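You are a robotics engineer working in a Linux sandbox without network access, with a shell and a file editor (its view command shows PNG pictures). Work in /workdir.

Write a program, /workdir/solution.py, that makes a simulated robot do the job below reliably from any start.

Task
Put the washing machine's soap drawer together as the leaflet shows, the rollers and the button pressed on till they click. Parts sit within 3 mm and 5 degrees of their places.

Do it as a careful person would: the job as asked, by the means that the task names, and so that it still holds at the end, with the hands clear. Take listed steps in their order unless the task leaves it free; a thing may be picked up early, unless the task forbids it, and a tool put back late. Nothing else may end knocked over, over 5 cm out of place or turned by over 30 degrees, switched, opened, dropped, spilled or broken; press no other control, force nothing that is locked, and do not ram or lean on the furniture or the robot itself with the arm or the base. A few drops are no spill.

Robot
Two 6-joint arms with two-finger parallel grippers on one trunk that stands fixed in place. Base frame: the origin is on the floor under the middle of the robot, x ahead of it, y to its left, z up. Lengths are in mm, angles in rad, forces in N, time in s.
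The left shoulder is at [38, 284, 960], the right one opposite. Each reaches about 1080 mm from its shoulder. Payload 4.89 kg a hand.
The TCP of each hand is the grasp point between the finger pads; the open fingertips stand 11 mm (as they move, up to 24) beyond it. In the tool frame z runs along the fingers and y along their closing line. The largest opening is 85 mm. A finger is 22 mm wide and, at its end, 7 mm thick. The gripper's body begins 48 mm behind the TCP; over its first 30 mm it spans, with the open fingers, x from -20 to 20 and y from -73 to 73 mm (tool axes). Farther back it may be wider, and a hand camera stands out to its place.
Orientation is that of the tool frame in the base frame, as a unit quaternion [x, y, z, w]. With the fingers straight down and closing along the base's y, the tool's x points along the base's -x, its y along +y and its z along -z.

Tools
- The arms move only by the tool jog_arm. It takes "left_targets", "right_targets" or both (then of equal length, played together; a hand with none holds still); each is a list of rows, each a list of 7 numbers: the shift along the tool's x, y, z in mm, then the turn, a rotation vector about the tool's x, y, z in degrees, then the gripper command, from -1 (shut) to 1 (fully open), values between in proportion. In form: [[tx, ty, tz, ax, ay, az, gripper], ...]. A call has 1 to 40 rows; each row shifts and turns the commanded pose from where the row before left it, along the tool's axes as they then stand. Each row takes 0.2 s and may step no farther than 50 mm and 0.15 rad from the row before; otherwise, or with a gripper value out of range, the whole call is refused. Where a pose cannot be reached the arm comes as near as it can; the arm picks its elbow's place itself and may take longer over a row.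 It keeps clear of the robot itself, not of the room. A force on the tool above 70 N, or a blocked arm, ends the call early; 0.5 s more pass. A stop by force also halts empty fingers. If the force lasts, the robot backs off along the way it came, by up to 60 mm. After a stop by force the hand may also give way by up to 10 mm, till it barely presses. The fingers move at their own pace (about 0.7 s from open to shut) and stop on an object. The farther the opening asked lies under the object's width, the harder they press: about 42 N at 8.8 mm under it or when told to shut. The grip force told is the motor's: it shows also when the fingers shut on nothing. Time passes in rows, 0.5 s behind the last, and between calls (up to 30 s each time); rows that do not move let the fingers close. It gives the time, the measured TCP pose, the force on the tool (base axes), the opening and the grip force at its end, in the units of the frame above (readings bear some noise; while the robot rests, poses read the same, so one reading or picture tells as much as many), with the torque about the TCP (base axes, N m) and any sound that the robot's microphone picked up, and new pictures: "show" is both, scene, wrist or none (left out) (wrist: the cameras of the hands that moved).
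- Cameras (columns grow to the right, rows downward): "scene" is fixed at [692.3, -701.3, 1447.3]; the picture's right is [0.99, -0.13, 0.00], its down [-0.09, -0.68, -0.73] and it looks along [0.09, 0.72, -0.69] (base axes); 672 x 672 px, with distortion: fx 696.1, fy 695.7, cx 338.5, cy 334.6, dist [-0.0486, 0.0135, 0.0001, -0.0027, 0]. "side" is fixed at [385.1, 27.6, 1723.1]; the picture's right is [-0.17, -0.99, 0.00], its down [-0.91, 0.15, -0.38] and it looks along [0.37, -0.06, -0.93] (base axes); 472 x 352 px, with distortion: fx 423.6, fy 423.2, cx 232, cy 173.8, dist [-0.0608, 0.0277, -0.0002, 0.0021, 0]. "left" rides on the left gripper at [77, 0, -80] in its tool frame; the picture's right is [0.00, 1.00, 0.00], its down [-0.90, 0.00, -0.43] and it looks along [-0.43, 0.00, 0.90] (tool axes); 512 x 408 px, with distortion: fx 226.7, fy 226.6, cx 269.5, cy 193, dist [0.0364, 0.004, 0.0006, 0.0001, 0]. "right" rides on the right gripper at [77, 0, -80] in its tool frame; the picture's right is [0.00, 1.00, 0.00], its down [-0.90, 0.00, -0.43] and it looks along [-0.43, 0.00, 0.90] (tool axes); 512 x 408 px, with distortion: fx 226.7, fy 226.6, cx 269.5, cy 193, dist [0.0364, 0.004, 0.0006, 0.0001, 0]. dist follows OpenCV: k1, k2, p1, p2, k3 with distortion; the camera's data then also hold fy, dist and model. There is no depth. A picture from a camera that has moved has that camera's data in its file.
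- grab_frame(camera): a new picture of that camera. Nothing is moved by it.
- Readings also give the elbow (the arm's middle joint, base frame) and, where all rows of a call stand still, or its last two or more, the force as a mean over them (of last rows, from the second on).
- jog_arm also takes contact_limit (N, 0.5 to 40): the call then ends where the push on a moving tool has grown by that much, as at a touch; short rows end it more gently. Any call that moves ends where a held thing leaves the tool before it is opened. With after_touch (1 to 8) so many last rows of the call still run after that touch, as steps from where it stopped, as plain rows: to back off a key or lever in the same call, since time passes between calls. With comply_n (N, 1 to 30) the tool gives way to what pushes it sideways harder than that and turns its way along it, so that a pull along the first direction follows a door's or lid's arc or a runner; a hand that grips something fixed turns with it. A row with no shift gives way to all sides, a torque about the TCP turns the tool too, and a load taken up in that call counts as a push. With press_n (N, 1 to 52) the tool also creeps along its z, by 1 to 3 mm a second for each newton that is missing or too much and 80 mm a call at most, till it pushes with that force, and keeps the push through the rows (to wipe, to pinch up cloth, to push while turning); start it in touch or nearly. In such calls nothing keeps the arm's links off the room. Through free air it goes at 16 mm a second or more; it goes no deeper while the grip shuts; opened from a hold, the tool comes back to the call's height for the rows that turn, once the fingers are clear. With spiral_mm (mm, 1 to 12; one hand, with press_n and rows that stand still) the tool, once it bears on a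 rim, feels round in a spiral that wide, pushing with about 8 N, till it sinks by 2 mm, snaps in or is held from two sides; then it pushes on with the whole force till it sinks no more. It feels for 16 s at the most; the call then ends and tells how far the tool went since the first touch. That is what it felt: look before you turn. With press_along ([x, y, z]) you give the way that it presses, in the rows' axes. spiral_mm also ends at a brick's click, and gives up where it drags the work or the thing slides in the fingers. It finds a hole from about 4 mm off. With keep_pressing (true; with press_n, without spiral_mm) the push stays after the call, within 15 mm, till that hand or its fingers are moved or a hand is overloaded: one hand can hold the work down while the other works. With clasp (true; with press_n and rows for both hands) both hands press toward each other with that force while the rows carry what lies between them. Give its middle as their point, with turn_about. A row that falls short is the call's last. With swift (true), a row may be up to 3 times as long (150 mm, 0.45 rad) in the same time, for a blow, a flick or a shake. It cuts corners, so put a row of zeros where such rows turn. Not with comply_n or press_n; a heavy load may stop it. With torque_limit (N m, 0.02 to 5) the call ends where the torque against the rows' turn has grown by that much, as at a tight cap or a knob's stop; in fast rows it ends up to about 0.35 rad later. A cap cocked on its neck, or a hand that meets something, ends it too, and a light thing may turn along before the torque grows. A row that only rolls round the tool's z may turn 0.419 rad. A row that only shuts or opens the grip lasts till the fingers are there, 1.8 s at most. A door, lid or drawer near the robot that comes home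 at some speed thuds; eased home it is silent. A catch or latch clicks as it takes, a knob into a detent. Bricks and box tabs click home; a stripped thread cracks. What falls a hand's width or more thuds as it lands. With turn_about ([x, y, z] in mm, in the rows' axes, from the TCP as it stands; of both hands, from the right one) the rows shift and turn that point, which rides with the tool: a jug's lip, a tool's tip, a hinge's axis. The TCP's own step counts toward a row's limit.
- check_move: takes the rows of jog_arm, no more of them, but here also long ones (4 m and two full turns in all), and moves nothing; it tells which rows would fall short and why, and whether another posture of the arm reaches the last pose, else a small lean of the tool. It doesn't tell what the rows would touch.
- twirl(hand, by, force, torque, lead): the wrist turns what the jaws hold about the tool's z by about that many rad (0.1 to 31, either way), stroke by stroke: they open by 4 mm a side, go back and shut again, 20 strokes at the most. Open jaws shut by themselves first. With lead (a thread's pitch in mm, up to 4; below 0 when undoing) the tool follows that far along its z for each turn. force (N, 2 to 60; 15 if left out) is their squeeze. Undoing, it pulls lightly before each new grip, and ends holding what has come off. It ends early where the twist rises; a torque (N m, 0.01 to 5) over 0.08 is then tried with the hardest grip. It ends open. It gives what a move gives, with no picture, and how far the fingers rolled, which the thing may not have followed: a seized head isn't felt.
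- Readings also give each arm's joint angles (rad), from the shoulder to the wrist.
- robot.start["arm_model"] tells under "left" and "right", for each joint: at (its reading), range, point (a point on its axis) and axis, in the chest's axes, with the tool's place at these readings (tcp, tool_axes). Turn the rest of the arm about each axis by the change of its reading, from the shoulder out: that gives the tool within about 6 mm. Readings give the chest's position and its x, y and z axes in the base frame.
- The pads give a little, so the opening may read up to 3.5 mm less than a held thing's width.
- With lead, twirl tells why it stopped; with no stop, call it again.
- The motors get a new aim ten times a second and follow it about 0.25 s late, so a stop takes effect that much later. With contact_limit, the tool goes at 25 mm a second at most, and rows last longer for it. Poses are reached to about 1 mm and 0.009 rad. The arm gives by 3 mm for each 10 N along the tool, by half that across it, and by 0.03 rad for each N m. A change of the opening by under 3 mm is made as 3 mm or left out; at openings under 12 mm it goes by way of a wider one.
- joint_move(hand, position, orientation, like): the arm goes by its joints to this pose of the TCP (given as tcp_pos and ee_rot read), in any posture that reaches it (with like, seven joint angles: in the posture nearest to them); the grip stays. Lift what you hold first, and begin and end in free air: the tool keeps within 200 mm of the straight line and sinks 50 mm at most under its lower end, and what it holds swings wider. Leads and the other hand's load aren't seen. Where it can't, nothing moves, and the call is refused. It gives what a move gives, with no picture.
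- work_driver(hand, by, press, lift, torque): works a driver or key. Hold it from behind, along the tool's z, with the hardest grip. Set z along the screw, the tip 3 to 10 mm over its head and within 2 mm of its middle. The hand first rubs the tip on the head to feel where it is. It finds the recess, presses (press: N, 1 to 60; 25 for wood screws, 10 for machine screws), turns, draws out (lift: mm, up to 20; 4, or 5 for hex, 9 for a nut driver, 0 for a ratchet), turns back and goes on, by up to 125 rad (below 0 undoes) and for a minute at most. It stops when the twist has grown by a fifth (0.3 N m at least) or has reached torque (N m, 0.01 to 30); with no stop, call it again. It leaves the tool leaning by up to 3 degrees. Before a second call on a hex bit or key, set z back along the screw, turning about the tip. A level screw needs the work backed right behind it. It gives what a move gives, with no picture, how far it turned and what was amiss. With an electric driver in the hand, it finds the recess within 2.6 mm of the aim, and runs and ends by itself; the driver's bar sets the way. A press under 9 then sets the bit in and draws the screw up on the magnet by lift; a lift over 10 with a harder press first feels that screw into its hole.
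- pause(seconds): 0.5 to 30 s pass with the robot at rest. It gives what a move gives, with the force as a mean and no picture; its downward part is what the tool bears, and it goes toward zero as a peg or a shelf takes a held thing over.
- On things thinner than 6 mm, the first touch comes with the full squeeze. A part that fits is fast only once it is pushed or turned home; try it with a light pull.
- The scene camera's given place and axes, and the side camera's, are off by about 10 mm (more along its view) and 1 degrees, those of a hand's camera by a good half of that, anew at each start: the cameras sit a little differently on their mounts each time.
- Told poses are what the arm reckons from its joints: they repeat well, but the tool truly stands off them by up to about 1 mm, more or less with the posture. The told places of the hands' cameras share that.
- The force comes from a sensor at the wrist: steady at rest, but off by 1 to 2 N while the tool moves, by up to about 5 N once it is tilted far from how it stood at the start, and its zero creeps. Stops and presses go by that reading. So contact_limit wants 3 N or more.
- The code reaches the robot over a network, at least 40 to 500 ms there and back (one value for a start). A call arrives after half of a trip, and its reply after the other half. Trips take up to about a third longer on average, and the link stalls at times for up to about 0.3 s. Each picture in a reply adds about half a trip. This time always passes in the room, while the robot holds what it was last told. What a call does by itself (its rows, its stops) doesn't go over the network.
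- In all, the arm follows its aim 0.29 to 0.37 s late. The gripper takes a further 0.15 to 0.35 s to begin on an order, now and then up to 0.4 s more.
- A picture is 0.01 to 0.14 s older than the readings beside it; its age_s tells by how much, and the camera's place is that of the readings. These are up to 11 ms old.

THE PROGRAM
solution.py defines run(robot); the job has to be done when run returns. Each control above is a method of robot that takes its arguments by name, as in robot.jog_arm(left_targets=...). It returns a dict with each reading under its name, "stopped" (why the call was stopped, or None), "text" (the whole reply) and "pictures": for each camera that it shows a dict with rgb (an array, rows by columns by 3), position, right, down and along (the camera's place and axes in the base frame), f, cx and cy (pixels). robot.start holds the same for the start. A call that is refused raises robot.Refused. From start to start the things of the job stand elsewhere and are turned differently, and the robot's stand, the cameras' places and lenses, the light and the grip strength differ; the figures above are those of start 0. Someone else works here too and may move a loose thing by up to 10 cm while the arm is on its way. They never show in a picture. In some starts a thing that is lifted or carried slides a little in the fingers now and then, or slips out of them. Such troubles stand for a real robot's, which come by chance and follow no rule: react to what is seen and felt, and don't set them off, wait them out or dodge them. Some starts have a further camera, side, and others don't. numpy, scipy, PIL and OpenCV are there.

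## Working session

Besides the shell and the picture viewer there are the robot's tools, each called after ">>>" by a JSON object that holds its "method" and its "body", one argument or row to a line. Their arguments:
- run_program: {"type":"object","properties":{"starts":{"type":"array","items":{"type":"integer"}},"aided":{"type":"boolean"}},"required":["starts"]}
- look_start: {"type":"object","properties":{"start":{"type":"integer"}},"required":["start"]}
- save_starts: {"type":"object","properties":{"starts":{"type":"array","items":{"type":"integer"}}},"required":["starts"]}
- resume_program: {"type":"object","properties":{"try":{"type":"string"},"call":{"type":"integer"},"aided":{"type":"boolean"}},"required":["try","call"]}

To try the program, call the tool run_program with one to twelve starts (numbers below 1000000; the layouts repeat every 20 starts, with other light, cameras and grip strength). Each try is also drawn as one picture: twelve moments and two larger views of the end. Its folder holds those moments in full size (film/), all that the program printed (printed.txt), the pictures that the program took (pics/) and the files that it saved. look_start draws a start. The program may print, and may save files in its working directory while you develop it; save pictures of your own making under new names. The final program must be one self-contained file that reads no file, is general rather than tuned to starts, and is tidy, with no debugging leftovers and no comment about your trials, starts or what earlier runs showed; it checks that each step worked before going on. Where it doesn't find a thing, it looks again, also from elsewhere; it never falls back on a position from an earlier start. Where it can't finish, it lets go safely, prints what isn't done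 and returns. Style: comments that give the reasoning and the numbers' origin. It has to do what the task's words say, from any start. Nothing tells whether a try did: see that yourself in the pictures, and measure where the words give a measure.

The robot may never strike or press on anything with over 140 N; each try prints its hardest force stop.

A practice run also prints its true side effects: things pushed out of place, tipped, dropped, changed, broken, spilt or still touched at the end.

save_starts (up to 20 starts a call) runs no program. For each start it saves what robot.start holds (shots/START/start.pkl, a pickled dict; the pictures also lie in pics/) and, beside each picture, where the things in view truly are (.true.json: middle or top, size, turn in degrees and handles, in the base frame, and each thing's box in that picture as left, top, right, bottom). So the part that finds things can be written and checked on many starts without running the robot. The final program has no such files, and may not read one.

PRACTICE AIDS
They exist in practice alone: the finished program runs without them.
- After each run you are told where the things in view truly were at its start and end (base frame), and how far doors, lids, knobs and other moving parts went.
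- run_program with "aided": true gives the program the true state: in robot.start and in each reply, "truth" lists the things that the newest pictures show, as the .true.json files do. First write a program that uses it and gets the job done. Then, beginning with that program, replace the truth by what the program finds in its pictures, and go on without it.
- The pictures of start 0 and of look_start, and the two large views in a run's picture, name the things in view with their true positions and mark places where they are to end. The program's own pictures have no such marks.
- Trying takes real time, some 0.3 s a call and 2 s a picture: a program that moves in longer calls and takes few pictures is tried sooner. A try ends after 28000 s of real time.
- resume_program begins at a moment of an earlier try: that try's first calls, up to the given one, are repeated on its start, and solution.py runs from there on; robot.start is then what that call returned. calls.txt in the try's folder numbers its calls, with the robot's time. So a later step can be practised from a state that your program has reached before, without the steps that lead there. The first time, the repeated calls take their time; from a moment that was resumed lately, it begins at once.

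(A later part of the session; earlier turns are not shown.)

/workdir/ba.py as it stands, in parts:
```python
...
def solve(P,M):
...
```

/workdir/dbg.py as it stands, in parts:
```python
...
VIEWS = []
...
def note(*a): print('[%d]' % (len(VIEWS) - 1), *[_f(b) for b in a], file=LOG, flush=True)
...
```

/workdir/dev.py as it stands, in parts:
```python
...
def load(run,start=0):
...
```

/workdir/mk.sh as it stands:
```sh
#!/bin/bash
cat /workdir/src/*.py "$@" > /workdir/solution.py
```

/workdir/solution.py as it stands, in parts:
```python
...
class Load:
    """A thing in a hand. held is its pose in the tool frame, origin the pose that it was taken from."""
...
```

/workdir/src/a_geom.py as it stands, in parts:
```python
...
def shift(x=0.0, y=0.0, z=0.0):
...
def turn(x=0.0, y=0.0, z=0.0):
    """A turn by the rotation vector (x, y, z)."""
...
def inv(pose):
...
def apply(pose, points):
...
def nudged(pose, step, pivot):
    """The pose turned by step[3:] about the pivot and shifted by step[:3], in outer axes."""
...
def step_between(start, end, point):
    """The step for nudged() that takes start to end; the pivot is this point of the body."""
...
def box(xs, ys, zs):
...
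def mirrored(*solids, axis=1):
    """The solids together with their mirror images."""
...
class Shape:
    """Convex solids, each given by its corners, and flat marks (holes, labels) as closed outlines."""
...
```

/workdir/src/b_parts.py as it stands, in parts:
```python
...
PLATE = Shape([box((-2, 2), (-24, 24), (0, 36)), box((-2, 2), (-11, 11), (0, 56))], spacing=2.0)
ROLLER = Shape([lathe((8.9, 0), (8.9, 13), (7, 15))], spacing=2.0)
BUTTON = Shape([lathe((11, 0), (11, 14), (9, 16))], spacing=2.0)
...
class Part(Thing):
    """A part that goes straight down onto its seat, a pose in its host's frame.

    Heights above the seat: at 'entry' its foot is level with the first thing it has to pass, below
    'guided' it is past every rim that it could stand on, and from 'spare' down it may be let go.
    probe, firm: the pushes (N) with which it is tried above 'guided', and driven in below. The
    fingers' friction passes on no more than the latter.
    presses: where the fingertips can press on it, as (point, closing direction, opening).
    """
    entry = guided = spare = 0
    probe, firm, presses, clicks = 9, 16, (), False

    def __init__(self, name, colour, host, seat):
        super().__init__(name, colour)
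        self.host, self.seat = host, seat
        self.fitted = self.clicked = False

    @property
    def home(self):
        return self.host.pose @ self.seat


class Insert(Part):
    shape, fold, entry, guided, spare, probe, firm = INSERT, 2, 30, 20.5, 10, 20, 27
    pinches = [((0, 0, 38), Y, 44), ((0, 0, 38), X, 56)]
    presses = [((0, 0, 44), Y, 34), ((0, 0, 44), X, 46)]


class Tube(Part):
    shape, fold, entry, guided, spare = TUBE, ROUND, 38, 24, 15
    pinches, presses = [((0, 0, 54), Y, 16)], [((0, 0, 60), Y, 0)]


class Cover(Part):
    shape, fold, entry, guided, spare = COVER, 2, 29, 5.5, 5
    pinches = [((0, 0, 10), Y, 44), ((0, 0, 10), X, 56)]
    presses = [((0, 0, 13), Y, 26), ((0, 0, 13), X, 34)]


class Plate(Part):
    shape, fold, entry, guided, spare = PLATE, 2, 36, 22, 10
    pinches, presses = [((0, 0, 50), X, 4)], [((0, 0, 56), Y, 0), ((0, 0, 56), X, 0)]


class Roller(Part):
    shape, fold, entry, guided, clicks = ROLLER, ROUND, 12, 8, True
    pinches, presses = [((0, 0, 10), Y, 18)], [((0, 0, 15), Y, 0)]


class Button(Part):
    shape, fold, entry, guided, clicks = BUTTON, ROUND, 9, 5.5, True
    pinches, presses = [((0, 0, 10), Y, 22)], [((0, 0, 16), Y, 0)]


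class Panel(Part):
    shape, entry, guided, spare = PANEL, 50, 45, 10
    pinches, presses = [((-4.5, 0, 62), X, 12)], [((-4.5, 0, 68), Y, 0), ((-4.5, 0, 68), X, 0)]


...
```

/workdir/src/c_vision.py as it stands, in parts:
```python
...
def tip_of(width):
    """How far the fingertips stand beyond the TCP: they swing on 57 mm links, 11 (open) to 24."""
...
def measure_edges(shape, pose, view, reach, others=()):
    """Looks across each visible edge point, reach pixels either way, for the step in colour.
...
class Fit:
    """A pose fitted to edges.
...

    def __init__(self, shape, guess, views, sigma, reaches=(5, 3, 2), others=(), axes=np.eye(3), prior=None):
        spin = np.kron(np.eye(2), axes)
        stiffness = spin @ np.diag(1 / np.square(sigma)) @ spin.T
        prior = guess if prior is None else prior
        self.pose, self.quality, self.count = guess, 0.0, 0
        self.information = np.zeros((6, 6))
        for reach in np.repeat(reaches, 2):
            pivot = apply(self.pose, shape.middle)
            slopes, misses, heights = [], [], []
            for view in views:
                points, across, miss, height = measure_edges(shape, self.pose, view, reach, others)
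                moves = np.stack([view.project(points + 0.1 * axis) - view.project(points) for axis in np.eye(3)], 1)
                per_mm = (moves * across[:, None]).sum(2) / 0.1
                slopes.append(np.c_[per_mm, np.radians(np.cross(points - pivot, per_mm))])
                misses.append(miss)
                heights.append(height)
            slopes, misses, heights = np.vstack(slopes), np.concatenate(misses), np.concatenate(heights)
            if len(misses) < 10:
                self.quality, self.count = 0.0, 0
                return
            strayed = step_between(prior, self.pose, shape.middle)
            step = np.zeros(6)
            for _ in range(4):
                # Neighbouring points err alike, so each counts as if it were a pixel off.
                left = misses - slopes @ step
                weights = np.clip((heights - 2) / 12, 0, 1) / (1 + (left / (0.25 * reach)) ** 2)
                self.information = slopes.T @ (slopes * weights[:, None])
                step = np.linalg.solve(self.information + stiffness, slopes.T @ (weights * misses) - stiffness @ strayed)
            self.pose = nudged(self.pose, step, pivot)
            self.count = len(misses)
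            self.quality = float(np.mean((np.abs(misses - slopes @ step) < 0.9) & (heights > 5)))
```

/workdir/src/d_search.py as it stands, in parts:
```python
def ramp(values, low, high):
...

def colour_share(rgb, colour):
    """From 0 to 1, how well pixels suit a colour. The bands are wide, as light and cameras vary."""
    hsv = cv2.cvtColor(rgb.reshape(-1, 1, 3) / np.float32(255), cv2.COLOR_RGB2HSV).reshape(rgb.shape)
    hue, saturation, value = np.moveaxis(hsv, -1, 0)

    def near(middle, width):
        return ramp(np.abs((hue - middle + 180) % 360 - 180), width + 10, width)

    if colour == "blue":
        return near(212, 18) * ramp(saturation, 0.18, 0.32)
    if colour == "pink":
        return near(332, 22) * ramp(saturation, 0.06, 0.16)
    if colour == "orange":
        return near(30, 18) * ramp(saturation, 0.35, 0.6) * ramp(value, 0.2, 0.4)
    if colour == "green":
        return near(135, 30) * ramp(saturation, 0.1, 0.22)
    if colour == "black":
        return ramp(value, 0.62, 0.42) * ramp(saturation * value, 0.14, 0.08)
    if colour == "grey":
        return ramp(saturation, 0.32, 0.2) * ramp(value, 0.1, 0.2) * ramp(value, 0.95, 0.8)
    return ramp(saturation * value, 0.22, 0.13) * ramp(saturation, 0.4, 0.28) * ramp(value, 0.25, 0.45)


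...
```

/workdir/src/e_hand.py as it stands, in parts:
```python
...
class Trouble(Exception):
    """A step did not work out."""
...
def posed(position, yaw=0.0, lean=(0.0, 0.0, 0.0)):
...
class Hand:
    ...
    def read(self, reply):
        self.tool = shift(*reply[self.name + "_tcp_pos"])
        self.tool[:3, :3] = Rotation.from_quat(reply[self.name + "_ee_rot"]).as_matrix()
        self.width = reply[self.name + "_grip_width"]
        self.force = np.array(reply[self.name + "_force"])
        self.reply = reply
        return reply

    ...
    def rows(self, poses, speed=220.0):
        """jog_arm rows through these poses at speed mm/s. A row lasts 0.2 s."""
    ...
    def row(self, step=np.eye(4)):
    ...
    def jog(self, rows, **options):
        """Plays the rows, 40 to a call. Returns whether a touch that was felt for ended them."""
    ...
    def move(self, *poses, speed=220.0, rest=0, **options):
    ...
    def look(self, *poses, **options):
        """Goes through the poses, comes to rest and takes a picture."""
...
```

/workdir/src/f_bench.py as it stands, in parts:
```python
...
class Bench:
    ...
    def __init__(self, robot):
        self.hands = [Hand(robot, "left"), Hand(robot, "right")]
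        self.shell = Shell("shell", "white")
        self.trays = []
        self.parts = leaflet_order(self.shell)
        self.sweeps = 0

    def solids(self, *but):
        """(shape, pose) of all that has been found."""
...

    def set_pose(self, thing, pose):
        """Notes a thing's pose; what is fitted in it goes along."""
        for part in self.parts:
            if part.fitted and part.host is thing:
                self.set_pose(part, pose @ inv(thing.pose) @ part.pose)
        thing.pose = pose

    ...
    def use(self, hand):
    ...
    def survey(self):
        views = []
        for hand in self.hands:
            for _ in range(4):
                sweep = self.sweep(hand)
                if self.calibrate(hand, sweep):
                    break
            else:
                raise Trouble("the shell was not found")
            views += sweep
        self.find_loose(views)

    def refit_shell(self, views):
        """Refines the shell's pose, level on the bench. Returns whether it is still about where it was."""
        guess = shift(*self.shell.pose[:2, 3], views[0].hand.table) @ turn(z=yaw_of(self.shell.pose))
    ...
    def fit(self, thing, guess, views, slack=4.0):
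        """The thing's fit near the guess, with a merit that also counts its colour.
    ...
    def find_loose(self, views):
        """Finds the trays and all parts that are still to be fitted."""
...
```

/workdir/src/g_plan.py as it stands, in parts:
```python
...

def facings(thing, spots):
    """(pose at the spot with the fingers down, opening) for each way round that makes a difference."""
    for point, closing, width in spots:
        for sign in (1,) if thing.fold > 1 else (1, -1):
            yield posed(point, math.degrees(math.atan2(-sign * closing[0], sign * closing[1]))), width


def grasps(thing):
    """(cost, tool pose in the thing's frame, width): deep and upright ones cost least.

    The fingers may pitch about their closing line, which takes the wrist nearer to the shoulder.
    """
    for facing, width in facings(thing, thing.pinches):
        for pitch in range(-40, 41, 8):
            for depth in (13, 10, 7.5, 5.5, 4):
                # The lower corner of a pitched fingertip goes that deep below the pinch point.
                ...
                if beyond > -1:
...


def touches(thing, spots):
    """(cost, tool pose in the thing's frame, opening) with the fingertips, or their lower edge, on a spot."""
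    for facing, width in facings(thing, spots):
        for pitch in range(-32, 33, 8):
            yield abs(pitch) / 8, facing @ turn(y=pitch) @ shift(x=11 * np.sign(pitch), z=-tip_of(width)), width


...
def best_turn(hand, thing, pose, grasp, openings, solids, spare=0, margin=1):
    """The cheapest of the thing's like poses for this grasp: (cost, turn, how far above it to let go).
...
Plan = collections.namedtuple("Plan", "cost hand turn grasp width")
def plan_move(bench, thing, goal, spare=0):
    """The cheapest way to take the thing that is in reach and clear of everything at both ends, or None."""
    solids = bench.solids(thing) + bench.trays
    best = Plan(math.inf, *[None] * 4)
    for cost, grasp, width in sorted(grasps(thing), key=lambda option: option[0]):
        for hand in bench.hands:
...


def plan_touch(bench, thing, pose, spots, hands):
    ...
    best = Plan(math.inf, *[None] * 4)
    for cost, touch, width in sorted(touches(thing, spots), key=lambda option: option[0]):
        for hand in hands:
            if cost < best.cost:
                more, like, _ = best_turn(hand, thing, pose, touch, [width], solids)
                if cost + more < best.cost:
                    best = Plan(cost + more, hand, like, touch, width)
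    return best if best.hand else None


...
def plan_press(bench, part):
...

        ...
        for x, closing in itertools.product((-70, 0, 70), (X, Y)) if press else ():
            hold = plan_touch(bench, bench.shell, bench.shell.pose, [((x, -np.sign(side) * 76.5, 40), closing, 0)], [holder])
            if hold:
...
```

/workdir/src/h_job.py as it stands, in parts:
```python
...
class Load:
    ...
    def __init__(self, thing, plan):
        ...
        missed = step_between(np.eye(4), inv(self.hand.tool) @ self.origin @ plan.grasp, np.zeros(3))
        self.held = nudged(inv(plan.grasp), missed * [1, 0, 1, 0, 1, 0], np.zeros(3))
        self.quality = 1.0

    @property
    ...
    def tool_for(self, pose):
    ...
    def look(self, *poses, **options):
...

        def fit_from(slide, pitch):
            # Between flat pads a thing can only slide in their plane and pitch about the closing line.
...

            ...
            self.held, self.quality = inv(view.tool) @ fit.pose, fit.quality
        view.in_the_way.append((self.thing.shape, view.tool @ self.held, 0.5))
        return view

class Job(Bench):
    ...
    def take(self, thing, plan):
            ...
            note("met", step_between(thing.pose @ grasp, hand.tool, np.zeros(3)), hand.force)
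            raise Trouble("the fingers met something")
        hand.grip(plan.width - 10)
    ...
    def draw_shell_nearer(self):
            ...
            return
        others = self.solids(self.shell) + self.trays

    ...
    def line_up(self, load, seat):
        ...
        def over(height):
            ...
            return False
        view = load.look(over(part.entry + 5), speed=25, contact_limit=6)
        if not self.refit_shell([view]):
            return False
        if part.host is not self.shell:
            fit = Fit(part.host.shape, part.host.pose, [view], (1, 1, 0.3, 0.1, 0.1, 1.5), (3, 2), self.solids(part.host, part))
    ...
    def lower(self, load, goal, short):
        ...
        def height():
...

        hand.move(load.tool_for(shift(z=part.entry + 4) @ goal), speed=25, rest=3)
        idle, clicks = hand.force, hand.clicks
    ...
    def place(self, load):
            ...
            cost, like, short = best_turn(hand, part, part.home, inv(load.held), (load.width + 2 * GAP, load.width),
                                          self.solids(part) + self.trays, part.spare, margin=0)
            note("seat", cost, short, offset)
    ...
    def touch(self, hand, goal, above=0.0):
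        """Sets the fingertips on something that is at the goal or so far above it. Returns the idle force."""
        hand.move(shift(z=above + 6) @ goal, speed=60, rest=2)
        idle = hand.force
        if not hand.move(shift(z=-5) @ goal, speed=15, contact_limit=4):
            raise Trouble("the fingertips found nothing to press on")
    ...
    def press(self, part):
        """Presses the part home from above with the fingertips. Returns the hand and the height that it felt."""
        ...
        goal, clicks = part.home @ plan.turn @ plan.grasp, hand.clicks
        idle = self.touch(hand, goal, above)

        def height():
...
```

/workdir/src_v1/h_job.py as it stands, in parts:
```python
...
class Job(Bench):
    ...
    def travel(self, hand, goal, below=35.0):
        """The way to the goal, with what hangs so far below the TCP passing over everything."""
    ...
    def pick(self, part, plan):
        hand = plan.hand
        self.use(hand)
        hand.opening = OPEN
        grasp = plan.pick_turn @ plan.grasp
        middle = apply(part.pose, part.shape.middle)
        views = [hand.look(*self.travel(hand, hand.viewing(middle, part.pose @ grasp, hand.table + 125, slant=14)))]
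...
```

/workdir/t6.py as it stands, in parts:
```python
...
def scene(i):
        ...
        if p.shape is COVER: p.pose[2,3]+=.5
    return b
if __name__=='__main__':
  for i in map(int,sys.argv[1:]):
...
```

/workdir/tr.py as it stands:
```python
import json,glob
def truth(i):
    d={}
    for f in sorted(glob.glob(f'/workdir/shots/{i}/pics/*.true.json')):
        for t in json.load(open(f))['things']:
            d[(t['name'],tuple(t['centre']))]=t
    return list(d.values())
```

View /workdir/v/a.png

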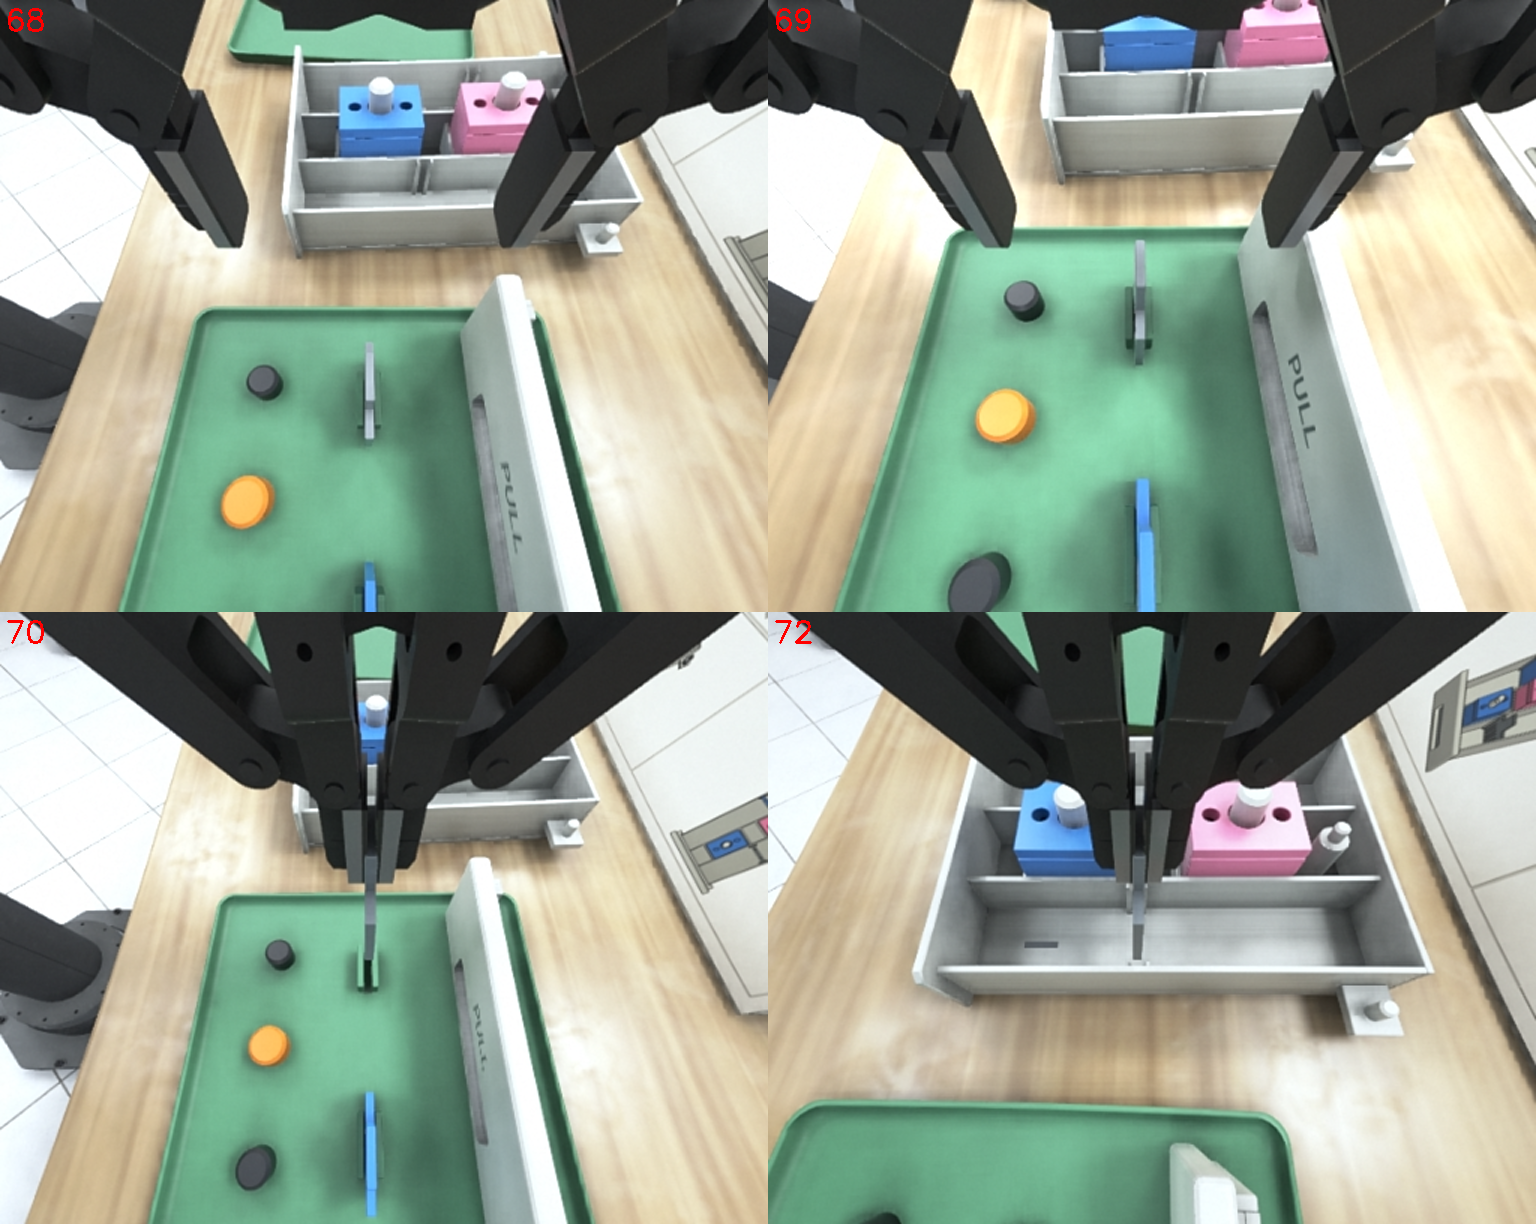

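```bash
cd /workdir && for r in runs/014_* runs/016_*; do echo == $r; awk '/=====/{name=$3" "$4} /inspect/{print name": "$0} /TROUBLE/{print}' $r/log.txt | grep -E "cover|TROUBLE" | cut -c1-150; done; cat runs/016_start101/printed.txt | tail -30
```

```text
== runs/014_start103
[37] TROUBLE pink insert the shell was not found
[51] TROUBLE pink insert it was not found
[61] TROUBLE pink insert it was not found
[71] TROUBLE pink insert it was not found
[81] TROUBLE pink insert it was not found
[91] TROUBLE pink insert it was not found
== runs/014_start104
pink cover: [60] inspect 0.93 0.97 255 [ 0.19  0.25  1.45 -0.23 -0.41 -0.05]
blue cover: [67] inspect 0.92 0.96 254 [-0.16 -0.13  1.82 -0.82  0.78 -0.35]
blue cover: [70] inspect 0.87 0.96 254 [-0.18 -0.24  1.62 -0.73  0.37 -0.46]
== runs/014_start109
[45] TROUBLE blue insert the left hand did not get there: stopped in row 4 (left hand): the held thing left the tool; the commanded pose is now the me
pink cover: [68] inspect 0.81 1.00 288 [ 0.5  -0.31  1.23  0.33 -0.43  0.09]
blue cover: [75] inspect 0.91 0.99 254 [ 0.59  0.15  0.86 -0.19 -0.44  0.16]
== runs/014_start118
pink cover: [65] inspect 0.83 0.99 265 [-0.02  0.24  1.02 -0.15  0.1   0.06]
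blue cover: [72] inspect 0.94 0.99 253 [ 0.3   0.01  0.94  0.17  0.58 -0.86]
== runs/016_start100
pink cover: [60] inspect 0.77 0.96 267 [ 0.02  0.25  0.4   0.09 -0.18  0.07]
blue cover: [67] inspect 0.89 0.93 253 [ 0.39  0.37  0.76  0.53  0.04 -0.16]
== runs/016_start101
[33] TROUBLE pink insert the right hand did not get there: stopped in row 3 (right hand): the held thing left the tool; the commanded pose is now the 
pink cover: [63] inspect 0.89 1.00 254 [ 0.13  0.32  1.03  0.3  -0.35  0.01]
blue cover: [70] inspect 0.94 0.99 254 [-0.43  0.16  0.93  0.03  0.28 -0.32]
[87] TROUBLE flap it is not home
[92] TROUBLE flap it is not home
[97] TROUBLE flap it is not on its seat
[110] TROUBLE flap it was not found
[120] TROUBLE flap it was not found
[130] TROUBLE flap it was not found
== runs/016_start102
pink cover: [60] inspect 0.90 1.00 265 [ 0.27  0.04  1.38 -0.22  0.39  0.23]
blue cover: [67] inspect 0.89 0.99 254 [-0.03  0.02  0.76 -0.09  0.25  0.05]
== runs/016_start105
[33] TROUBLE pink insert the right hand did not get there: stopped in row 3 (right hand): the held thing left the tool; the commanded pose is now the 
pink cover: [63] inspect 0.84 0.98 267 [ 0.33 -0.1   0.41 -0.16 -0.29  0.26]
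blue cover: [70] inspect 0.96 0.99 255 [ 0.25 -0.27  1.04  0.03  0.44  0.41]
== runs/016_start106
pink cover: [60] inspect 0.72 0.99 254 [ 0.17  0.31  1.39 -0.18 -0.37  0.02]
blue cover: [67] inspect 0.87 0.98 254 [-0.03 -0.16  1.49  1.18 -0.27  0.48]
== runs/016_start107
pink cover: [60] inspect 0.82 0.99 263 [-0.17  0.96  1.49 -0.37 -0.52  0.43]
blue cover: [67] inspect 0.91 0.98 255 [-0.36 -0.27  0.91 -0.49 -0.3  -0.28]
[90] TROUBLE right roller it is not where it was
== runs/016_start108
[27] TROUBLE pink insert it is not where it was
pink cover: [65] inspect 0.95 0.99 253 [ 0.15 -0.21  1.21  0.28  0.12 -0.17]
blue cover: [72] inspect 0.91 0.98 253 [-0.18 -0.05  0.81 -0.14  0.43  0.33]
== runs/016_start110
pink cover: [60] inspect 0.85 0.99 254 [0.43 0.28 0.92 0.72 0.25 0.18]
blue cover: [67] inspect 0.87 0.98 253 [-0.52  0.06  1.07  1.38  0.08  0.19]
[100] TROUBLE button it is not where it was
[105] TROUBLE button the fingers met something
[110] TROUBLE button the fingers met something
[115] TROUBLE button the fingers met something
[120] TROUBLE button the fingers met something
[125] TROUBLE button the fingers met something
== runs/016_start111
pink cover: [60] inspect 0.91 0.97 253 [ 0.24  0.74  0.06 -0.16 -0.19  0.14]
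blue cover: [67] inspect 0.91 0.91 254 [ 0.24 -0.29  0.55 -0.55 -0.37 -0.24]
[82] TROUBLE flap the left hand did not get there: it fell short
[82] TROUBLE flap the left hand did not get there: it fell short
[84] TROUBLE flap it is not on its seat
[97] TROUBLE flap it was not found
[107] TROUBLE flap it was not found
[117] TROUBLE flap it was not found
== runs/016_start123
[40] TROUBLE blue insert the right hand did not get there: stopped in row 1 (right hand): the held thing left the tool; the commanded pose is now the 
[45] TROUBLE blue insert the shell was moved
pink cover: [68] inspect 0.85 0.95 253 [-0.53 -0.15  1.77  0.63  0.24  0.43]
blue cover: [75] inspect 0.94 0.96 255 [ 0.72 -0.39  0.38 -0.05 -0.39  0.03]
pink insert: the right hand did not get there: stopped in row 3 (right hand): the held thing left the tool; the commanded pose is now the measured one
flap: it is not home
flap: it is not home
flap: it is not on its seat
flap: it was not found
flap: it was not found
flap: it was not found
TROUBLE gave up on the flap
real 1341 cpu 109 views 131
```

```bash
cd /workdir && grep -h -B8 -A3 "mean force" runs/*/calls.txt | head -40; head -c 1500 runs/016_start101/calls.txt; grep -rn "mean force" --include=*.py --include=*.txt . | head
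```

```text
1 2.2 s jog_arm
2 4.3 s jog_arm
3 6.8 s jog_arm
4 8.8 s jog_arm
5 11.1 s jog_arm
6 13.3 s jog_arm
7 23.3 s jog_arm
8 25.5 s jog_arm
9 28.2 s jog_arm
10 30.4 s jog_arm
11 34.0 s jog_arm
12 37.2 s jog_arm
13 43.7 s jog_arm
14 46.9 s jog_arm
15 51.6 s jog_arm
16 53.6 s jog_arm
17 56.0 s jog_arm
18 58.1 s jog_arm
19 60.1 s jog_arm
20 62.4 s jog_arm
21 73.0 s jog_arm
22 75.2 s jog_arm
23 77.8 s jog_arm
24 80.2 s jog_arm
25 83.8 s jog_arm
26 87.1 s jog_arm
27 93.7 s jog_arm
28 96.8 s jog_arm
29 131.3 s jog_arm
30 134.6 s jog_arm
31 136.5 s jog_arm
32 138.5 s jog_arm
33 140.6 s jog_arm
34 142.3 s jog_arm
35 143.7 s jog_arm
36 145.2 s jog_arm
37 148.7 s jog_arm
38 152.1 s jog_arm
39 154.0 s jog_arm
40 156.3 s jog_arm
41 157.6 s jog_arm
42 158.9 s jog_arm
43 160.2 s jog_arm
44 161.6 s jog_arm
45 162.9 s jog_arm
46 164.2 s jog_arm
47 165.5 s jog_arm
48 166.8 s jog_arm
49 168.2 s jog_arm
50 169.7 s jog_arm
51 171.4 s jog_arm
52 172.9 s jog_arm
53 174.5 s jog_arm
54 176.3 s jog_arm
55 181.1 s jog_arm
56 184.8 s jog_arm
57 186.7 s jog_arm
58 188.2 s jog_arm
59 189.6 s jog_arm
60 190.9 s jog_arm
61 192.2 s jog_arm
62 195.3 s jog_arm
63 196.6 s jog_arm
64 197.9 s jog_arm
65 199.3 s jog_arm
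66 200.6 s jog_arm
67 201.9 s jog_arm
68 203.2 s jog_arm
69 204.6 s jog_arm
70 205.9 s jog_arm
71 208.0 s jog_arm
72 209.7 s jog_arm
73 210.9 s jog_arm
74 212.2 s jog_arm
75 216.6 s jog_arm
76 220.2 s jog_arm
77 222.0 s jog_arm
78 226.6 s jog_arm
79 228.5 s jog_arm
80 230.6 s jog_arm
81 232.7 s jog_arm
82./runs/008_start12/printed.txt:21:left_mean force: [-2.19, 0.87, 19.14]
./runs/008_start12/printed.txt:30:right_mean force: [0.51, 0.52, -0.26]
./runs/015_start103/log.txt:8:left_mean force: [-0.49, -0.14, 0.33]
./runs/015_start103/log.txt:17:right_mean force: [-0.41, -0.09, -0.71]
./runs/015_start103/log.txt:36:left_mean force: [-0.44, -0.26, -0.42]
./runs/015_start103/log.txt:45:right_mean force: [-0.11, 0.07, -0.49]
```

```bash
cd /workdir && cp -r src src_016 && python - <<'EOF'
import re
def sub(path, old, new, count=1):
    s=open(path).read()
    assert s.count(old)>=1, (path, old)
    assert count!=1 or s.count(old)==1, (path, old, s.count(old))
    open(path,'w').write(s.replace(old,new))

p='src/b_parts.py'
sub(p,'''ROLLER = Shape(''','''HOLDER = Shape(mirrored(box((3, 6), (-15, 15), (0, 14)), axis=0))  # a plate stands in one on its tray
ROLLER = Shape(''')
sub(p,'''    presses: where the fingertips can press on it, as (point, closing direction, opening).''',
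'''    presses: where the shut fingertips can press on it, as (point, closing direction).''')
sub(p,'''    presses = [((0, 0, 44), Y, 34), ((0, 0, 44), X, 46)]''','''    presses = [((0, 3.5, 34), Y), ((3.5, 0, 34), X)]  # one fingertip on the pin in its middle''')
sub(p,'''[((0, 0, 60), Y, 0)]''','''[((0, 0, 60), Y)]''')
sub(p,'''    presses = [((0, 0, 13), Y, 26), ((0, 0, 13), X, 34)]''','''    presses = [((21, 0, 13), X), ((21, 0, 13), Y)]  # beside the tube''')
sub(p,'''    shape, fold, entry, guided, spare = PLATE, 2, 36, 22, 10
    pinches, presses = [((0, 0, 50), X, 4)], [((0, 0, 56), Y, 0), ((0, 0, 56), X, 0)]''',
'''    """Held across its tab, it faces the hand's camera and can't cock in its slot."""
    shape, fold, entry, guided, spare = PLATE, 2, 36, 14, 10
    pinches, presses = [((0, 0, 52), Y, 22)], [((0, 0, 56), Y)]''')
sub(p,'''[((0, 0, 15), Y, 0)]''','''[((0, 0, 15), Y)]''')
sub(p,'''[((0, 0, 16), Y, 0)]''','''[((0, 0, 16), Y)]''')
sub(p,'''[((-4.5, 0, 68), Y, 0), ((-4.5, 0, 68), X, 0)]''','''[((-4.5, 0, 68), Y), ((-4.5, 0, 68), X)]''')

p='src/c_vision.py'
sub(p,'''others=(), axes=np.eye(3), prior=None):''','''others=(), axes=np.eye(3)):''')
sub(p,'''        prior = guess if prior is None else prior
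''','')
sub(p,'''        self.information = np.zeros((6, 6))
''','')
sub(p,'''step_between(prior, self.pose''','''step_between(guess, self.pose''')
sub(p,'''                self.information = slopes.T @ (slopes * weights[:, None])
                step = np.linalg.solve(self.information + stiffness, slopes.T @ (weights * misses) - stiffness @ strayed)''',
'''                step = np.linalg.solve(slopes.T @ (slopes * weights[:, None]) + stiffness,
                                       slopes.T @ (weights * misses) - stiffness @ strayed)''')

p='src/d_search.py'
sub(p,'''def colour_share(rgb, colour):''','''def closeness(shape, pose, view):
    """From 0 to 1, how near the shape's edges lie to steps in colour. It is steadier than a fit's quality."""
    _, _, misses, heights = measure_edges(shape, pose, view, 3)
    return float(np.mean(np.exp(-(misses / 1.6) ** 2) * ramp(heights, 3, 9))) if len(misses) else 0.0


def colour_share(rgb, colour):''')

p='src/e_hand.py'
sub(p,'''        self.force = np.array(reply[self.name + "_force"])''',
'''        self.force = np.array(reply.get(self.name + "_mean force", reply[self.name + "_force"]))''')

p='src/f_bench.py'
sub(p,'''        self.trays = []
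''','''        self.trays, self.holders = [], []
        self.snags = []  # (where a thing stood, shape, pose): unseen things that the fingertips met beside it
''')
sub(p,'''    def set_pose(self, thing, pose):''','''    def obstacles(self, thing):
        """(shape, pose) of all that a hand has to keep clear of when it handles the thing."""
        snags = [snag for place, *snag in self.snags if np.linalg.norm(place - thing.pose[:3, 3]) < 3]
        return self.solids(thing) + self.trays + self.holders + snags

    def set_pose(self, thing, pose):''')
sub(p,'''        self.find_loose(views)

    def refit_shell''','''        self.find_loose(views)
        self.holders = [(HOLDER, part.pose) for part in self.parts if part.shape is PLATE and part.pose is not None]

    def refit_shell''')

p='src/g_plan.py'
sub(p,'''def facings(thing, spots):
    """(pose at the spot with the fingers down, opening) for each way round that makes a difference."""
    for point, closing, width in spots:
        for sign in (1,) if thing.fold > 1 else (1, -1):
            yield posed(point, math.degrees(math.atan2(-sign * closing[0], sign * closing[1]))), width
''','''def facings(thing, point, closing):
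    """Poses at a point of the thing with the fingers down, for each way round that makes a difference."""
    return [posed(point, math.degrees(math.atan2(-sign * closing[0], sign * closing[1])))
            for sign in ((1,) if thing.fold > 1 else (1, -1))]
''')
sub(p,'''    for facing, width in facings(thing, thing.pinches):
        for pitch in range(-40, 41, 8):
''','''    for point, closing, width in thing.pinches:
        for facing, pitch in itertools.product(facings(thing, point, closing), range(-40, 41, 8)):
''')
sub(p,'''    """(cost, tool pose in the thing's frame, opening) with the fingertips, or their lower edge, on a spot."""
    for facing, width in facings(thing, spots):
        for pitch in range(-32, 33, 8):
            yield abs(pitch) / 8, facing @ turn(y=pitch) @ shift(x=11 * np.sign(pitch), z=-tip_of(width)), width
''','''    """(cost, tool pose in the thing's frame) with the shut fingertips, or their lower edge, on a spot."""
    for point, closing in spots:
        for facing, pitch in itertools.product(facings(thing, point, closing), range(-32, 33, 8)):
            yield abs(pitch) / 8, facing @ turn(y=pitch) @ shift(x=11 * np.sign(pitch), z=-tip_of(0))
''')
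sub(p,'''    solids = bench.solids(thing) + bench.trays
''','''    solids = bench.obstacles(thing)
''',2)
sub(p,'''    for cost, touch, width in sorted(touches''','''    for cost, touch in sorted(touches''')
sub(p,'''best_turn(hand, thing, pose, touch, [width], solids)''','''best_turn(hand, thing, pose, touch, [0], solids)''')
sub(p,'''Plan(cost + more, hand, like, touch, width)''','''Plan(cost + more, hand, like, touch, 0)''')
sub(p,'''76.5, 40), closing, 0)]''','''76.5, 40), closing)]''')

p='src/h_job.py'
sub(p,'''        self.held = nudged(inv(plan.grasp), missed * [1, 0, 1, 0, 1, 0], np.zeros(3))
        self.quality = 1.0
''','''        self.held = self.taken = nudged(inv(plan.grasp), missed * [1, 0, 1, 0, 1, 0], np.zeros(3))
''')
s=open(p).read()
a=s.index("        def fit_from(slide, pitch):"); b=s.index("        view.in_the_way.append(")
s=s[:a]+'''        def fit_from(slide, pitch, sigma):
            # Between flat pads a thing can only slide in their plane and pitch about the closing line.
            guess = view.tool @ nudged(self.taken, np.r_[slide * down, 0, pitch, 0], pads)
            pose = Fit(self.thing.shape, guess, [view], sigma, axes=axes).pose
            return closeness(self.thing.shape, pose, view), inv(view.tool) @ pose

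        score, held = fit_from(0, 0, (0.4, 0.4, 0.5, 0.3, 0.3, 0.3))
        if score < 0.88:
            # Freer fits score up to 0.1 better by chance alone; after a real slide they gain twice that.
            better, slid = max((fit_from(slide, pitch, (1, 0.4, 2, 0.4, 3, 0.4))
                                for slide in (-4, 0, 4, 8) for pitch in range(-12, 13, 6)), key=lambda fit: fit[0])
            note("   other", better - score, step_between(self.taken, slid, apply(inv(self.taken), pads)))
            if better > score + 0.12:
                note("SLID")
                score, held = better, slid
                self.taken = slid
        note("held", score, step_between(self.taken, held, apply(inv(self.taken), pads)), view.width)
        self.held = held
'''+s[b:]
open(p,'w').write(s)
sub(p,'''            raise Trouble("the fingers met something")''','''            beyond = box((-11, 11), (hand.width / 2, hand.width / 2 + 7), tip_of(hand.width) + np.array([0, 20]))
            self.snags.append((thing.pose[:3, 3], Shape(mirrored(beyond)), hand.tool))
            raise Trouble("the fingers met something")''')
sub(p,'''        others = self.solids(self.shell) + self.trays''','''        others = self.obstacles(self.shell)''')
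sub(p,'''                                          self.solids(part) + self.trays, part.spare''','''                                          self.obstacles(part), part.spare''')
sub(p,'''        view = load.look(over(part.entry + 5), speed=25, contact_limit=6)
        if not''','''        view = load.look(over(part.entry + 5), speed=25, contact_limit=6)
        if hand.reply["stopped"]:
            view = load.look(shift(z=10) @ hand.aim, speed=40)
        if not''')
sub(p,'''        hand.move(load.tool_for(shift(z=part.entry + 4) @ goal), speed=25, rest=3)''',
'''        hand.move(load.tool_for(shift(z=max(height(), part.entry + 4)) @ goal), speed=25, rest=3)''')
sub(p,'''< -1.6''','''< -1.9''')
sub(p,'''        hand.move(shift(z=above + 6) @ goal, speed=60, rest=2)
        idle = hand.force
        if not hand.move(shift(z=-5) @ goal, speed=15, contact_limit=4):''',
'''        hand.jog([hand.row()] * 3)
        idle = hand.force
        if not hand.jog(hand.rows([shift(z=above + 6) @ goal], 25) + ..., contact_limit=4):''')
EOF
grep -n "def touch" -A14 src/h_job.py
```

```text
260:    def touch(self, hand, goal, above=0.0):
261-        """Sets the fingertips on something that is at the goal or so far above it. Returns the idle force."""
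262-        hand.jog([hand.row()] * 3)
263-        idle = hand.force
264-        if not hand.jog(hand.rows([shift(z=above + 6) @ goal], 25) + ..., contact_limit=4):
265-            raise Trouble("the fingertips found nothing to press on")
266-        note("touch", hand.name, goal, hand.tool[2, 3] - goal[2, 3])
267-        return idle
268-
269-    def press(self, part):
270-        """Presses the part home from above with the fingertips. Returns the hand and the height that it felt."""
271-        plan, hold = plan_press(self, part)
272-        if plan is None:
273-            raise Trouble("it can't be reached")
274-        hand, above = plan.hand, max(part.pose[2, 3] - part.home[2, 3], 0)
```

```bash
cd /workdir && cat > ed.py <<'EOF'
def sub(path, old, new, count=1):
    s=open(path).read()
    assert s.count(old)==count, (path, old, s.count(old))
    open(path,'w').write(s.replace(old,new))
def between(path, start, end, new):
    s=open(path).read()
    assert s.count(start)==1, (start, s.count(start))
    a=s.index(start); b=s.index(end,a) if end else len(s)
    open(path,'w').write(s[:a]+new+s[b:])
EOF
python - <<'EOF'
from ed import *
p='src/h_job.py'
between(p,'    def touch(self, hand, goal','    def press(self','''    def touch(self, hand, goal):
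        """Sets the fingertips down on something that is about at the goal. Returns the idle force."""
        hand.move(shift(z=hand.aim[2, 3] - goal[2, 3]) @ goal, rest=3)
        idle = hand.force
        if not hand.move(shift(z=-5) @ goal, speed=17, contact_limit=4):
            raise Trouble("the fingertips found nothing to press on")
        note("touch", hand.name, goal, hand.tool[2, 3] - goal[2, 3])
        return idle

''')
sub(p,'''        hand, above = plan.hand, max(part.pose[2, 3] - part.home[2, 3], 0)
        self.use(hand)
        hand.opening = plan.width
        view = hand.look(*self.travel(hand, shift(z=above + 30) @ part.home @ plan.turn @ plan.grasp))
''','''        hand = plan.hand
        self.use(hand)
        hand.opening = 0
        view = hand.look(*self.travel(hand, shift(z=max(part.entry + 10, 30)) @ part.home @ plan.turn @ plan.grasp))
''')
sub(p,'self.touch(hand, goal, above)','self.touch(hand, goal)')
sub('t6.py',"    return b\n","    b.holders=[(HOLDER,p.pose) for p in b.parts if p.shape is PLATE]\n    return b\n")
EOF
nproc; (python t6.py 0 1 2 3 4 5 6 7 8 9 > /tmp/a.txt & python t6.py 10 11 12 13 14 15 16 17 18 19 > /tmp/b.txt; wait); cat /tmp/a.txt /tmp/b.txt
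```

```text
2
0 17s  | InL p8 c2.7 P:r0.4 | InL p0 c1.3 P:r0.0 | TuR p0 c1.2 P:r0.5 | TuL p0 c0.7 P:r0.0 | CoL p8 c3.9 P:r0.4 | CoL p0 c2.5 P:l0.3 | PlR p0 c1.3 P:r0.0 | PlR p8 c2.1 P:l0.7 | RoL p16 c4.5 P:l2.0 H0.0 x-70 d193 | RoR p0 c2.8 P:r1.0 H0.0 x-70 d194 | BuR p8 c2.7 P:r2.0 | PaR p0 c1.8 P:r0.0
1 6s  | InL p0 c1.1 P:r0.0 | InL p0 c1.2 P:l0.0 | TuL p0 c0.6 P:l0.0 | TuL p0 c0.6 P:r0.0 | CoL p0 c3.1 P:r0.1 | CoL p0 c2.8 P:l0.0 | PlR p0 c1.5 P:r0.3 | PlR p0 c1.6 P:l0.3 | RoR p0 c1.4 P:r0.3 H0.0 x-70 d192 | RoR p0 c1.4 P:r0.4 H0.4 x-70 d205 | BuR p0 c1.4 P:l0.0 | PaR p0 c1.4 P:l0.0
2 8s  | InL p0 c1.2 P:r0.0 | InL p0 c1.3 P:r0.0 | TuR p0 c0.7 P:r0.0 | TuL p0 c0.7 P:l0.0 | CoL p0 c2.9 P:r0.4 | CoL p0 c2.5 P:l0.3 | PlR p0 c1.3 P:r0.0 | PlR p0 c1.3 P:l0.0 | RoL p0 c2.2 P:l0.1 H0.0 x-70 d194 | RoR p0 c1.8 P:r0.1 H0.0 x-70 d194 | BuR p0 c1.4 P:r0.4 | PaR p0 c1.7 P:r0.0
3 14s  | InL p0 c1.1 P:l0.1 | InL p0 c1.3 P:l0.0 | TuL p0 c0.9 P:l0.3 | TuL p0 c0.7 P:r0.0 | CoL p0 c2.6 P:l0.9 | CoL p0 c2.5 P:r0.3 | PlR p0 c1.3 P:r0.0 | PlR p8 c2.8 P:l0.0 | RoL p0 c2.7 P:l0.6 H0.0 x-70 d194 | RoR p8 c3.9 P:r1.7 H0.0 x-70 d193 | BuL p16 c2.9 P:l1.8 | PaR p0 c1.8 P:r0.0
4 6s  | InL p0 c1.3 P:l0.0 | InL p0 c1.3 P:l0.0 | TuL p0 c0.7 P:l0.0 | TuL p0 c0.7 P:l0.0 | CoL p0 c2.5 P:r0.2 | CoL p0 c2.4 P:r0.3 | PlR p8 c2.1 P:l0.0 | PlR p0 c1.4 P:l0.0 | RoR p0 c1.6 P:r0.2 H0.0 x-70 d186 | RoR p0 c1.5 P:l0.1 H0.3 x-70 d227 | BuR p0 c1.2 P:r0.0 | PaR p16 c4.3 P:l1.0
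5 13s  | InL p8 c2.5 P:r0.0 | InL p0 c1.3 P:l0.0 | TuR p0 c0.7 P:r0.0 | TuL p0 c0.7 P:l0.0 | CoL p8 c3.8 P:r0.3 | CoL p0 c2.5 P:r0.3 | PlR p0 c1.3 P:r0.0 | PlR p0 c1.3 P:r0.0 | RoR p8 c4.6 P:l2.0 H0.0 x-70 d193 | RoR p0 c1.8 P:r0.1 H0.0 x-70 d194 | BuR p0 c1.1 P:r0.1 | PaR p0 c1.7 P:l0.0
6 10s  | InL p0 c1.1 P:l0.0 | InL p0 c1.3 P:l0.0 | TuL p0 c0.7 P:l0.0 | TuL p0 c0.7 P:r0.0 | CoL p0 c2.5 P:r0.3 | CoL p0 c2.5 P:r0.3 | PlR p0 c1.3 P:r0.0 | PlR p8 c2.3 P:l0.0 | RoL p0 c2.1 P:l0.1 H0.0 x-70 d194 | RoR p0 c2.3 P:r0.7 H0.0 x-70 d194 | BuL p8 c2.6 P:l0.7 | PaR p0 c1.7 P:l0.0
7 7s  | InL p0 c1.3 P:l0.0 | InL p0 c1.3 P:l0.0 | TuL p0 c0.7 P:l0.0 | TuL p0 c0.7 P:r0.0 | CoL p0 c3.0 P:r0.3 | CoL p0 c2.5 P:r0.3 | PlR p0 c1.3 P:l0.0 | PlR p0 c1.3 P:l0.0 | RoL p0 c1.8 P:l0.1 H0.0 x-70 d194 | RoR p0 c1.7 P:r0.1 H0.0 x-70 d194 | BuR p0 c1.1 P:l0.0 | PaR p0 c1.6 P:l0.0
8 14s  | InL p0 c1.3 P:l0.0 | InL p0 c1.3 P:l0.0 | TuL p0 c0.7 P:l0.0 | TuL p0 c0.7 P:l0.0 | CoL p0 c2.8 P:l0.4 | CoL p0 c2.5 P:r0.3 | PlR p0 c1.3 P:l0.0 | PlR p16 c3.3 P:l0.0 | RoL p0 c1.8 P:l0.1 H0.0 x-70 d194 | RoR p16 c4.4 P:r2.0 H0.0 x-70 d193 | BuL p8 c1.9 P:l0.9 | PaR p0 c1.6 P:l0.0
9 14s  DRAW ('right', 1.2) | InL p8 c2.7 P:r0.6 | InL p0 c1.6 P:l0.0 | TuR p8 c1.8 P:r0.7 | TuL p0 c0.7 P:l0.0 | CoL p8 c3.8 P:r0.4 | CoL p0 c2.5 P:r0.3 | PlR p0 c1.3 P:r0.0 | PlR p8 c2.4 P:l0.9 | RoL p24 c6.4 P:l2.3 H0.0 x-70 d184 | RoR p0 c2.5 P:r0.8 H0.0 x-70 d194 | BuR p8 c2.8 P:r2.0 | PaR p0 c2.7 P:l0.0
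10 7s  | InL p0 c1.0 P:r0.0 | InL p0 c1.5 P:r0.0 | TuL p0 c0.7 P:r0.0 | TuL p0 c1.0 P:r0.0 | CoL p0 c2.7 P:l0.2 | CoL p0 c2.8 P:r0.5 | PlR p0 c1.2 P:r0.0 | PlR p0 c1.3 P:r0.0 | RoR p0 c1.9 P:r0.1 H0.3 x-70 d222 | RoR p0 c1.7 P:l0.1 H0.0 x-70 d192 | BuR p0 c1.1 P:r0.0 | PaR p16 c4.4 P:r1.8
11 8s  | InL p0 c1.1 P:l0.0 | InL p0 c1.3 P:l0.0 | TuL p0 c0.7 P:r0.0 | TuL p0 c0.7 P:l0.0 | CoL p0 c2.6 P:r0.3 | CoL p0 c2.5 P:r0.3 | PlR p0 c1.3 P:r0.0 | PlR p0 c1.3 P:l0.0 | RoL p0 c2.1 P:l0.1 H0.0 x-70 d194 | RoR p0 c1.8 P:r0.1 H0.0 x-70 d194 | BuR p0 c1.1 P:r0.1 | PaR p0 c1.8 P:r0.0
12 7s  | InL p0 c1.3 P:l0.0 | InL p0 c1.3 P:l0.0 | TuL p0 c0.7 P:l0.0 | TuL p0 c0.7 P:r0.0 | CoL p0 c2.9 P:r0.3 | CoL p0 c2.5 P:r0.3 | PlR p0 c1.3 P:r0.0 | PlR p0 c1.3 P:l0.0 | RoL p0 c1.9 P:l0.1 H0.0 x-70 d194 | RoR p0 c1.8 P:r0.1 H0.0 x-70 d194 | BuR p0 c1.5 P:l0.0 | PaR p0 c1.7 P:l0.0
13 11s  | InL p0 c1.3 P:r0.0 | InL p0 c1.3 P:r0.0 | TuR p0 c0.7 P:r0.0 | TuL p0 c0.7 P:l0.0 | CoL p0 c2.8 P:r0.4 | CoL p0 c2.5 P:l0.3 | PlR p0 c1.3 P:r0.0 | PlR p0 c1.3 P:l0.0 | RoL p8 c3.5 P:l0.6 H0.0 x-70 d194 | RoR p0 c1.8 P:r0.1 H0.0 x-70 d194 | BuR p0 c1.5 P:r0.5 | PaR p0 c1.8 P:r0.0
14 14s  DRAW ('left', 1.1) | InL p0 c1.3 P:l0.0 | InL p0 c1.3 P:r0.0 | TuL p0 c0.7 P:l0.0 | TuL p0 c0.7 P:l0.0 | CoL p0 c2.8 P:l0.3 | CoL p0 c2.5 P:l0.3 | PlR p0 c1.3 P:r0.0 | PlR p8 c2.6 P:l0.0 | RoL p0 c1.8 P:l0.1 H0.0 x-70 d194 | RoR p8 c3.8 P:r1.6 H0.0 x-70 d193 | BuL p0 c1.6 P:l0.0 | PaR p0 c1.6 P:r0.0
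15 14s  DRAW ('right', 1.1) | InL p0 c1.3 P:l0.0 | InL p0 c1.3 P:l0.0 | TuL p0 c0.7 P:l0.0 | TuL p0 c0.7 P:r0.0 | CoL p0 c2.5 P:l0.4 | CoL p0 c2.5 P:r0.3 | PlR p0 c1.3 P:l0.0 | PlL p8 c2.8 P:l0.0 | RoL p0 c1.9 P:l0.1 H0.0 x-70 d192 | RoL p0 c2.8 P:r2.0 H0.0 x-70 d193 | BuL p0 c1.1 P:l0.0 | PaR p0 c1.5 P:l0.0
16 15s  | InL p0 c1.3 P:l0.0 | InL p0 c1.3 P:l0.0 | TuL p0 c0.7 P:l0.0 | TuL p0 c0.7 P:l0.0 | CoL p0 c2.7 P:l0.5 | CoL p0 c2.5 P:r0.2 | PlL p0 c1.4 P:l0.0 | PlL p8 c3.0 P:l0.0 | RoL p0 c1.9 P:l0.1 H0.1 x-70 d188 | RoL p8 c4.9 P:r2.8 H0.0 x-70 d188 | BuL p0 c1.5 P:l0.5 | PaR p0 c1.6 P:l0.0
17 9s  | InL p0 c1.3 P:r0.0 | InL p0 c1.3 P:r0.0 | TuL p0 c0.7 P:l0.0 | TuL p0 c0.7 P:l0.0 | CoL p0 c2.5 P:l0.3 | CoL p0 c2.5 P:l0.3 | PlR p0 c1.3 P:r0.0 | PlR p0 c1.8 P:l0.0 | RoL p0 c1.8 P:l0.1 H0.0 x-70 d194 | RoR p0 c2.2 P:r0.5 H0.0 x-70 d194 | BuL p8 c2.0 P:l0.4 | PaR p0 c1.7 P:r0.0
18 14s  DRAW ('right', 1.1) | InL p8 c2.3 P:r0.3 | InL p8 c2.3 P:l0.0 | TuL p8 c1.5 P:r0.3 | TuL p0 c0.7 P:l0.0 | CoL p8 c3.3 P:r0.3 | CoL p0 c2.5 P:r0.3 | PlR p0 c1.3 P:r0.0 | PlR p8 c2.2 P:l0.4 | RoL p16 c5.2 P:l1.9 H0.0 x-70 d189 | RoR p0 c2.0 P:r0.4 H0.0 x-70 d194 | BuR p8 c2.5 P:r1.8 | PaR p0 c1.7 P:l0.0
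19 17s  DRAW ('left', 1.1) | InL p8 c2.5 P:r0.3 | InL p0 c1.3 P:r0.0 | TuR p0 c1.0 P:r0.4 | TuL p0 c0.7 P:r0.0 | CoL p8 c3.7 P:r0.4 | CoL p0 c2.5 P:l0.3 | PlR p0 c1.3 P:r0.0 | PlR p8 c2.1 P:l0.5 | RoL p16 c4.2 P:l1.8 H0.0 x-70 d193 | RoR p0 c2.6 P:r0.9 H0.0 x-70 d194 | BuR p8 c2.6 P:r2.0 | PaR p0 c1.9 P:r0.0
```

```bash
cd /workdir && cat >> dbg.py <<'EOF'
_ll = Load.look
def _look(self, *a, **k):
    v = _ll(self, *a, **k)
    VIEWS[-1]['belief'] = (self.thing.name, v.tool @ self.held, self.taken)
    return v
Load.look = _look
EOF
./mk.sh dbg.py exp6.py && python -c "import ast;ast.parse(open('solution.py').read())" && cat tr.py
```

```text
import json,glob
def truth(i):
    d={}
    for f in sorted(glob.glob(f'/workdir/shots/{i}/pics/*.true.json')):
        for t in json.load(open(f))['things']:
            d[(t['name'],tuple(t['centre']))]=t
    return list(d.values())
```

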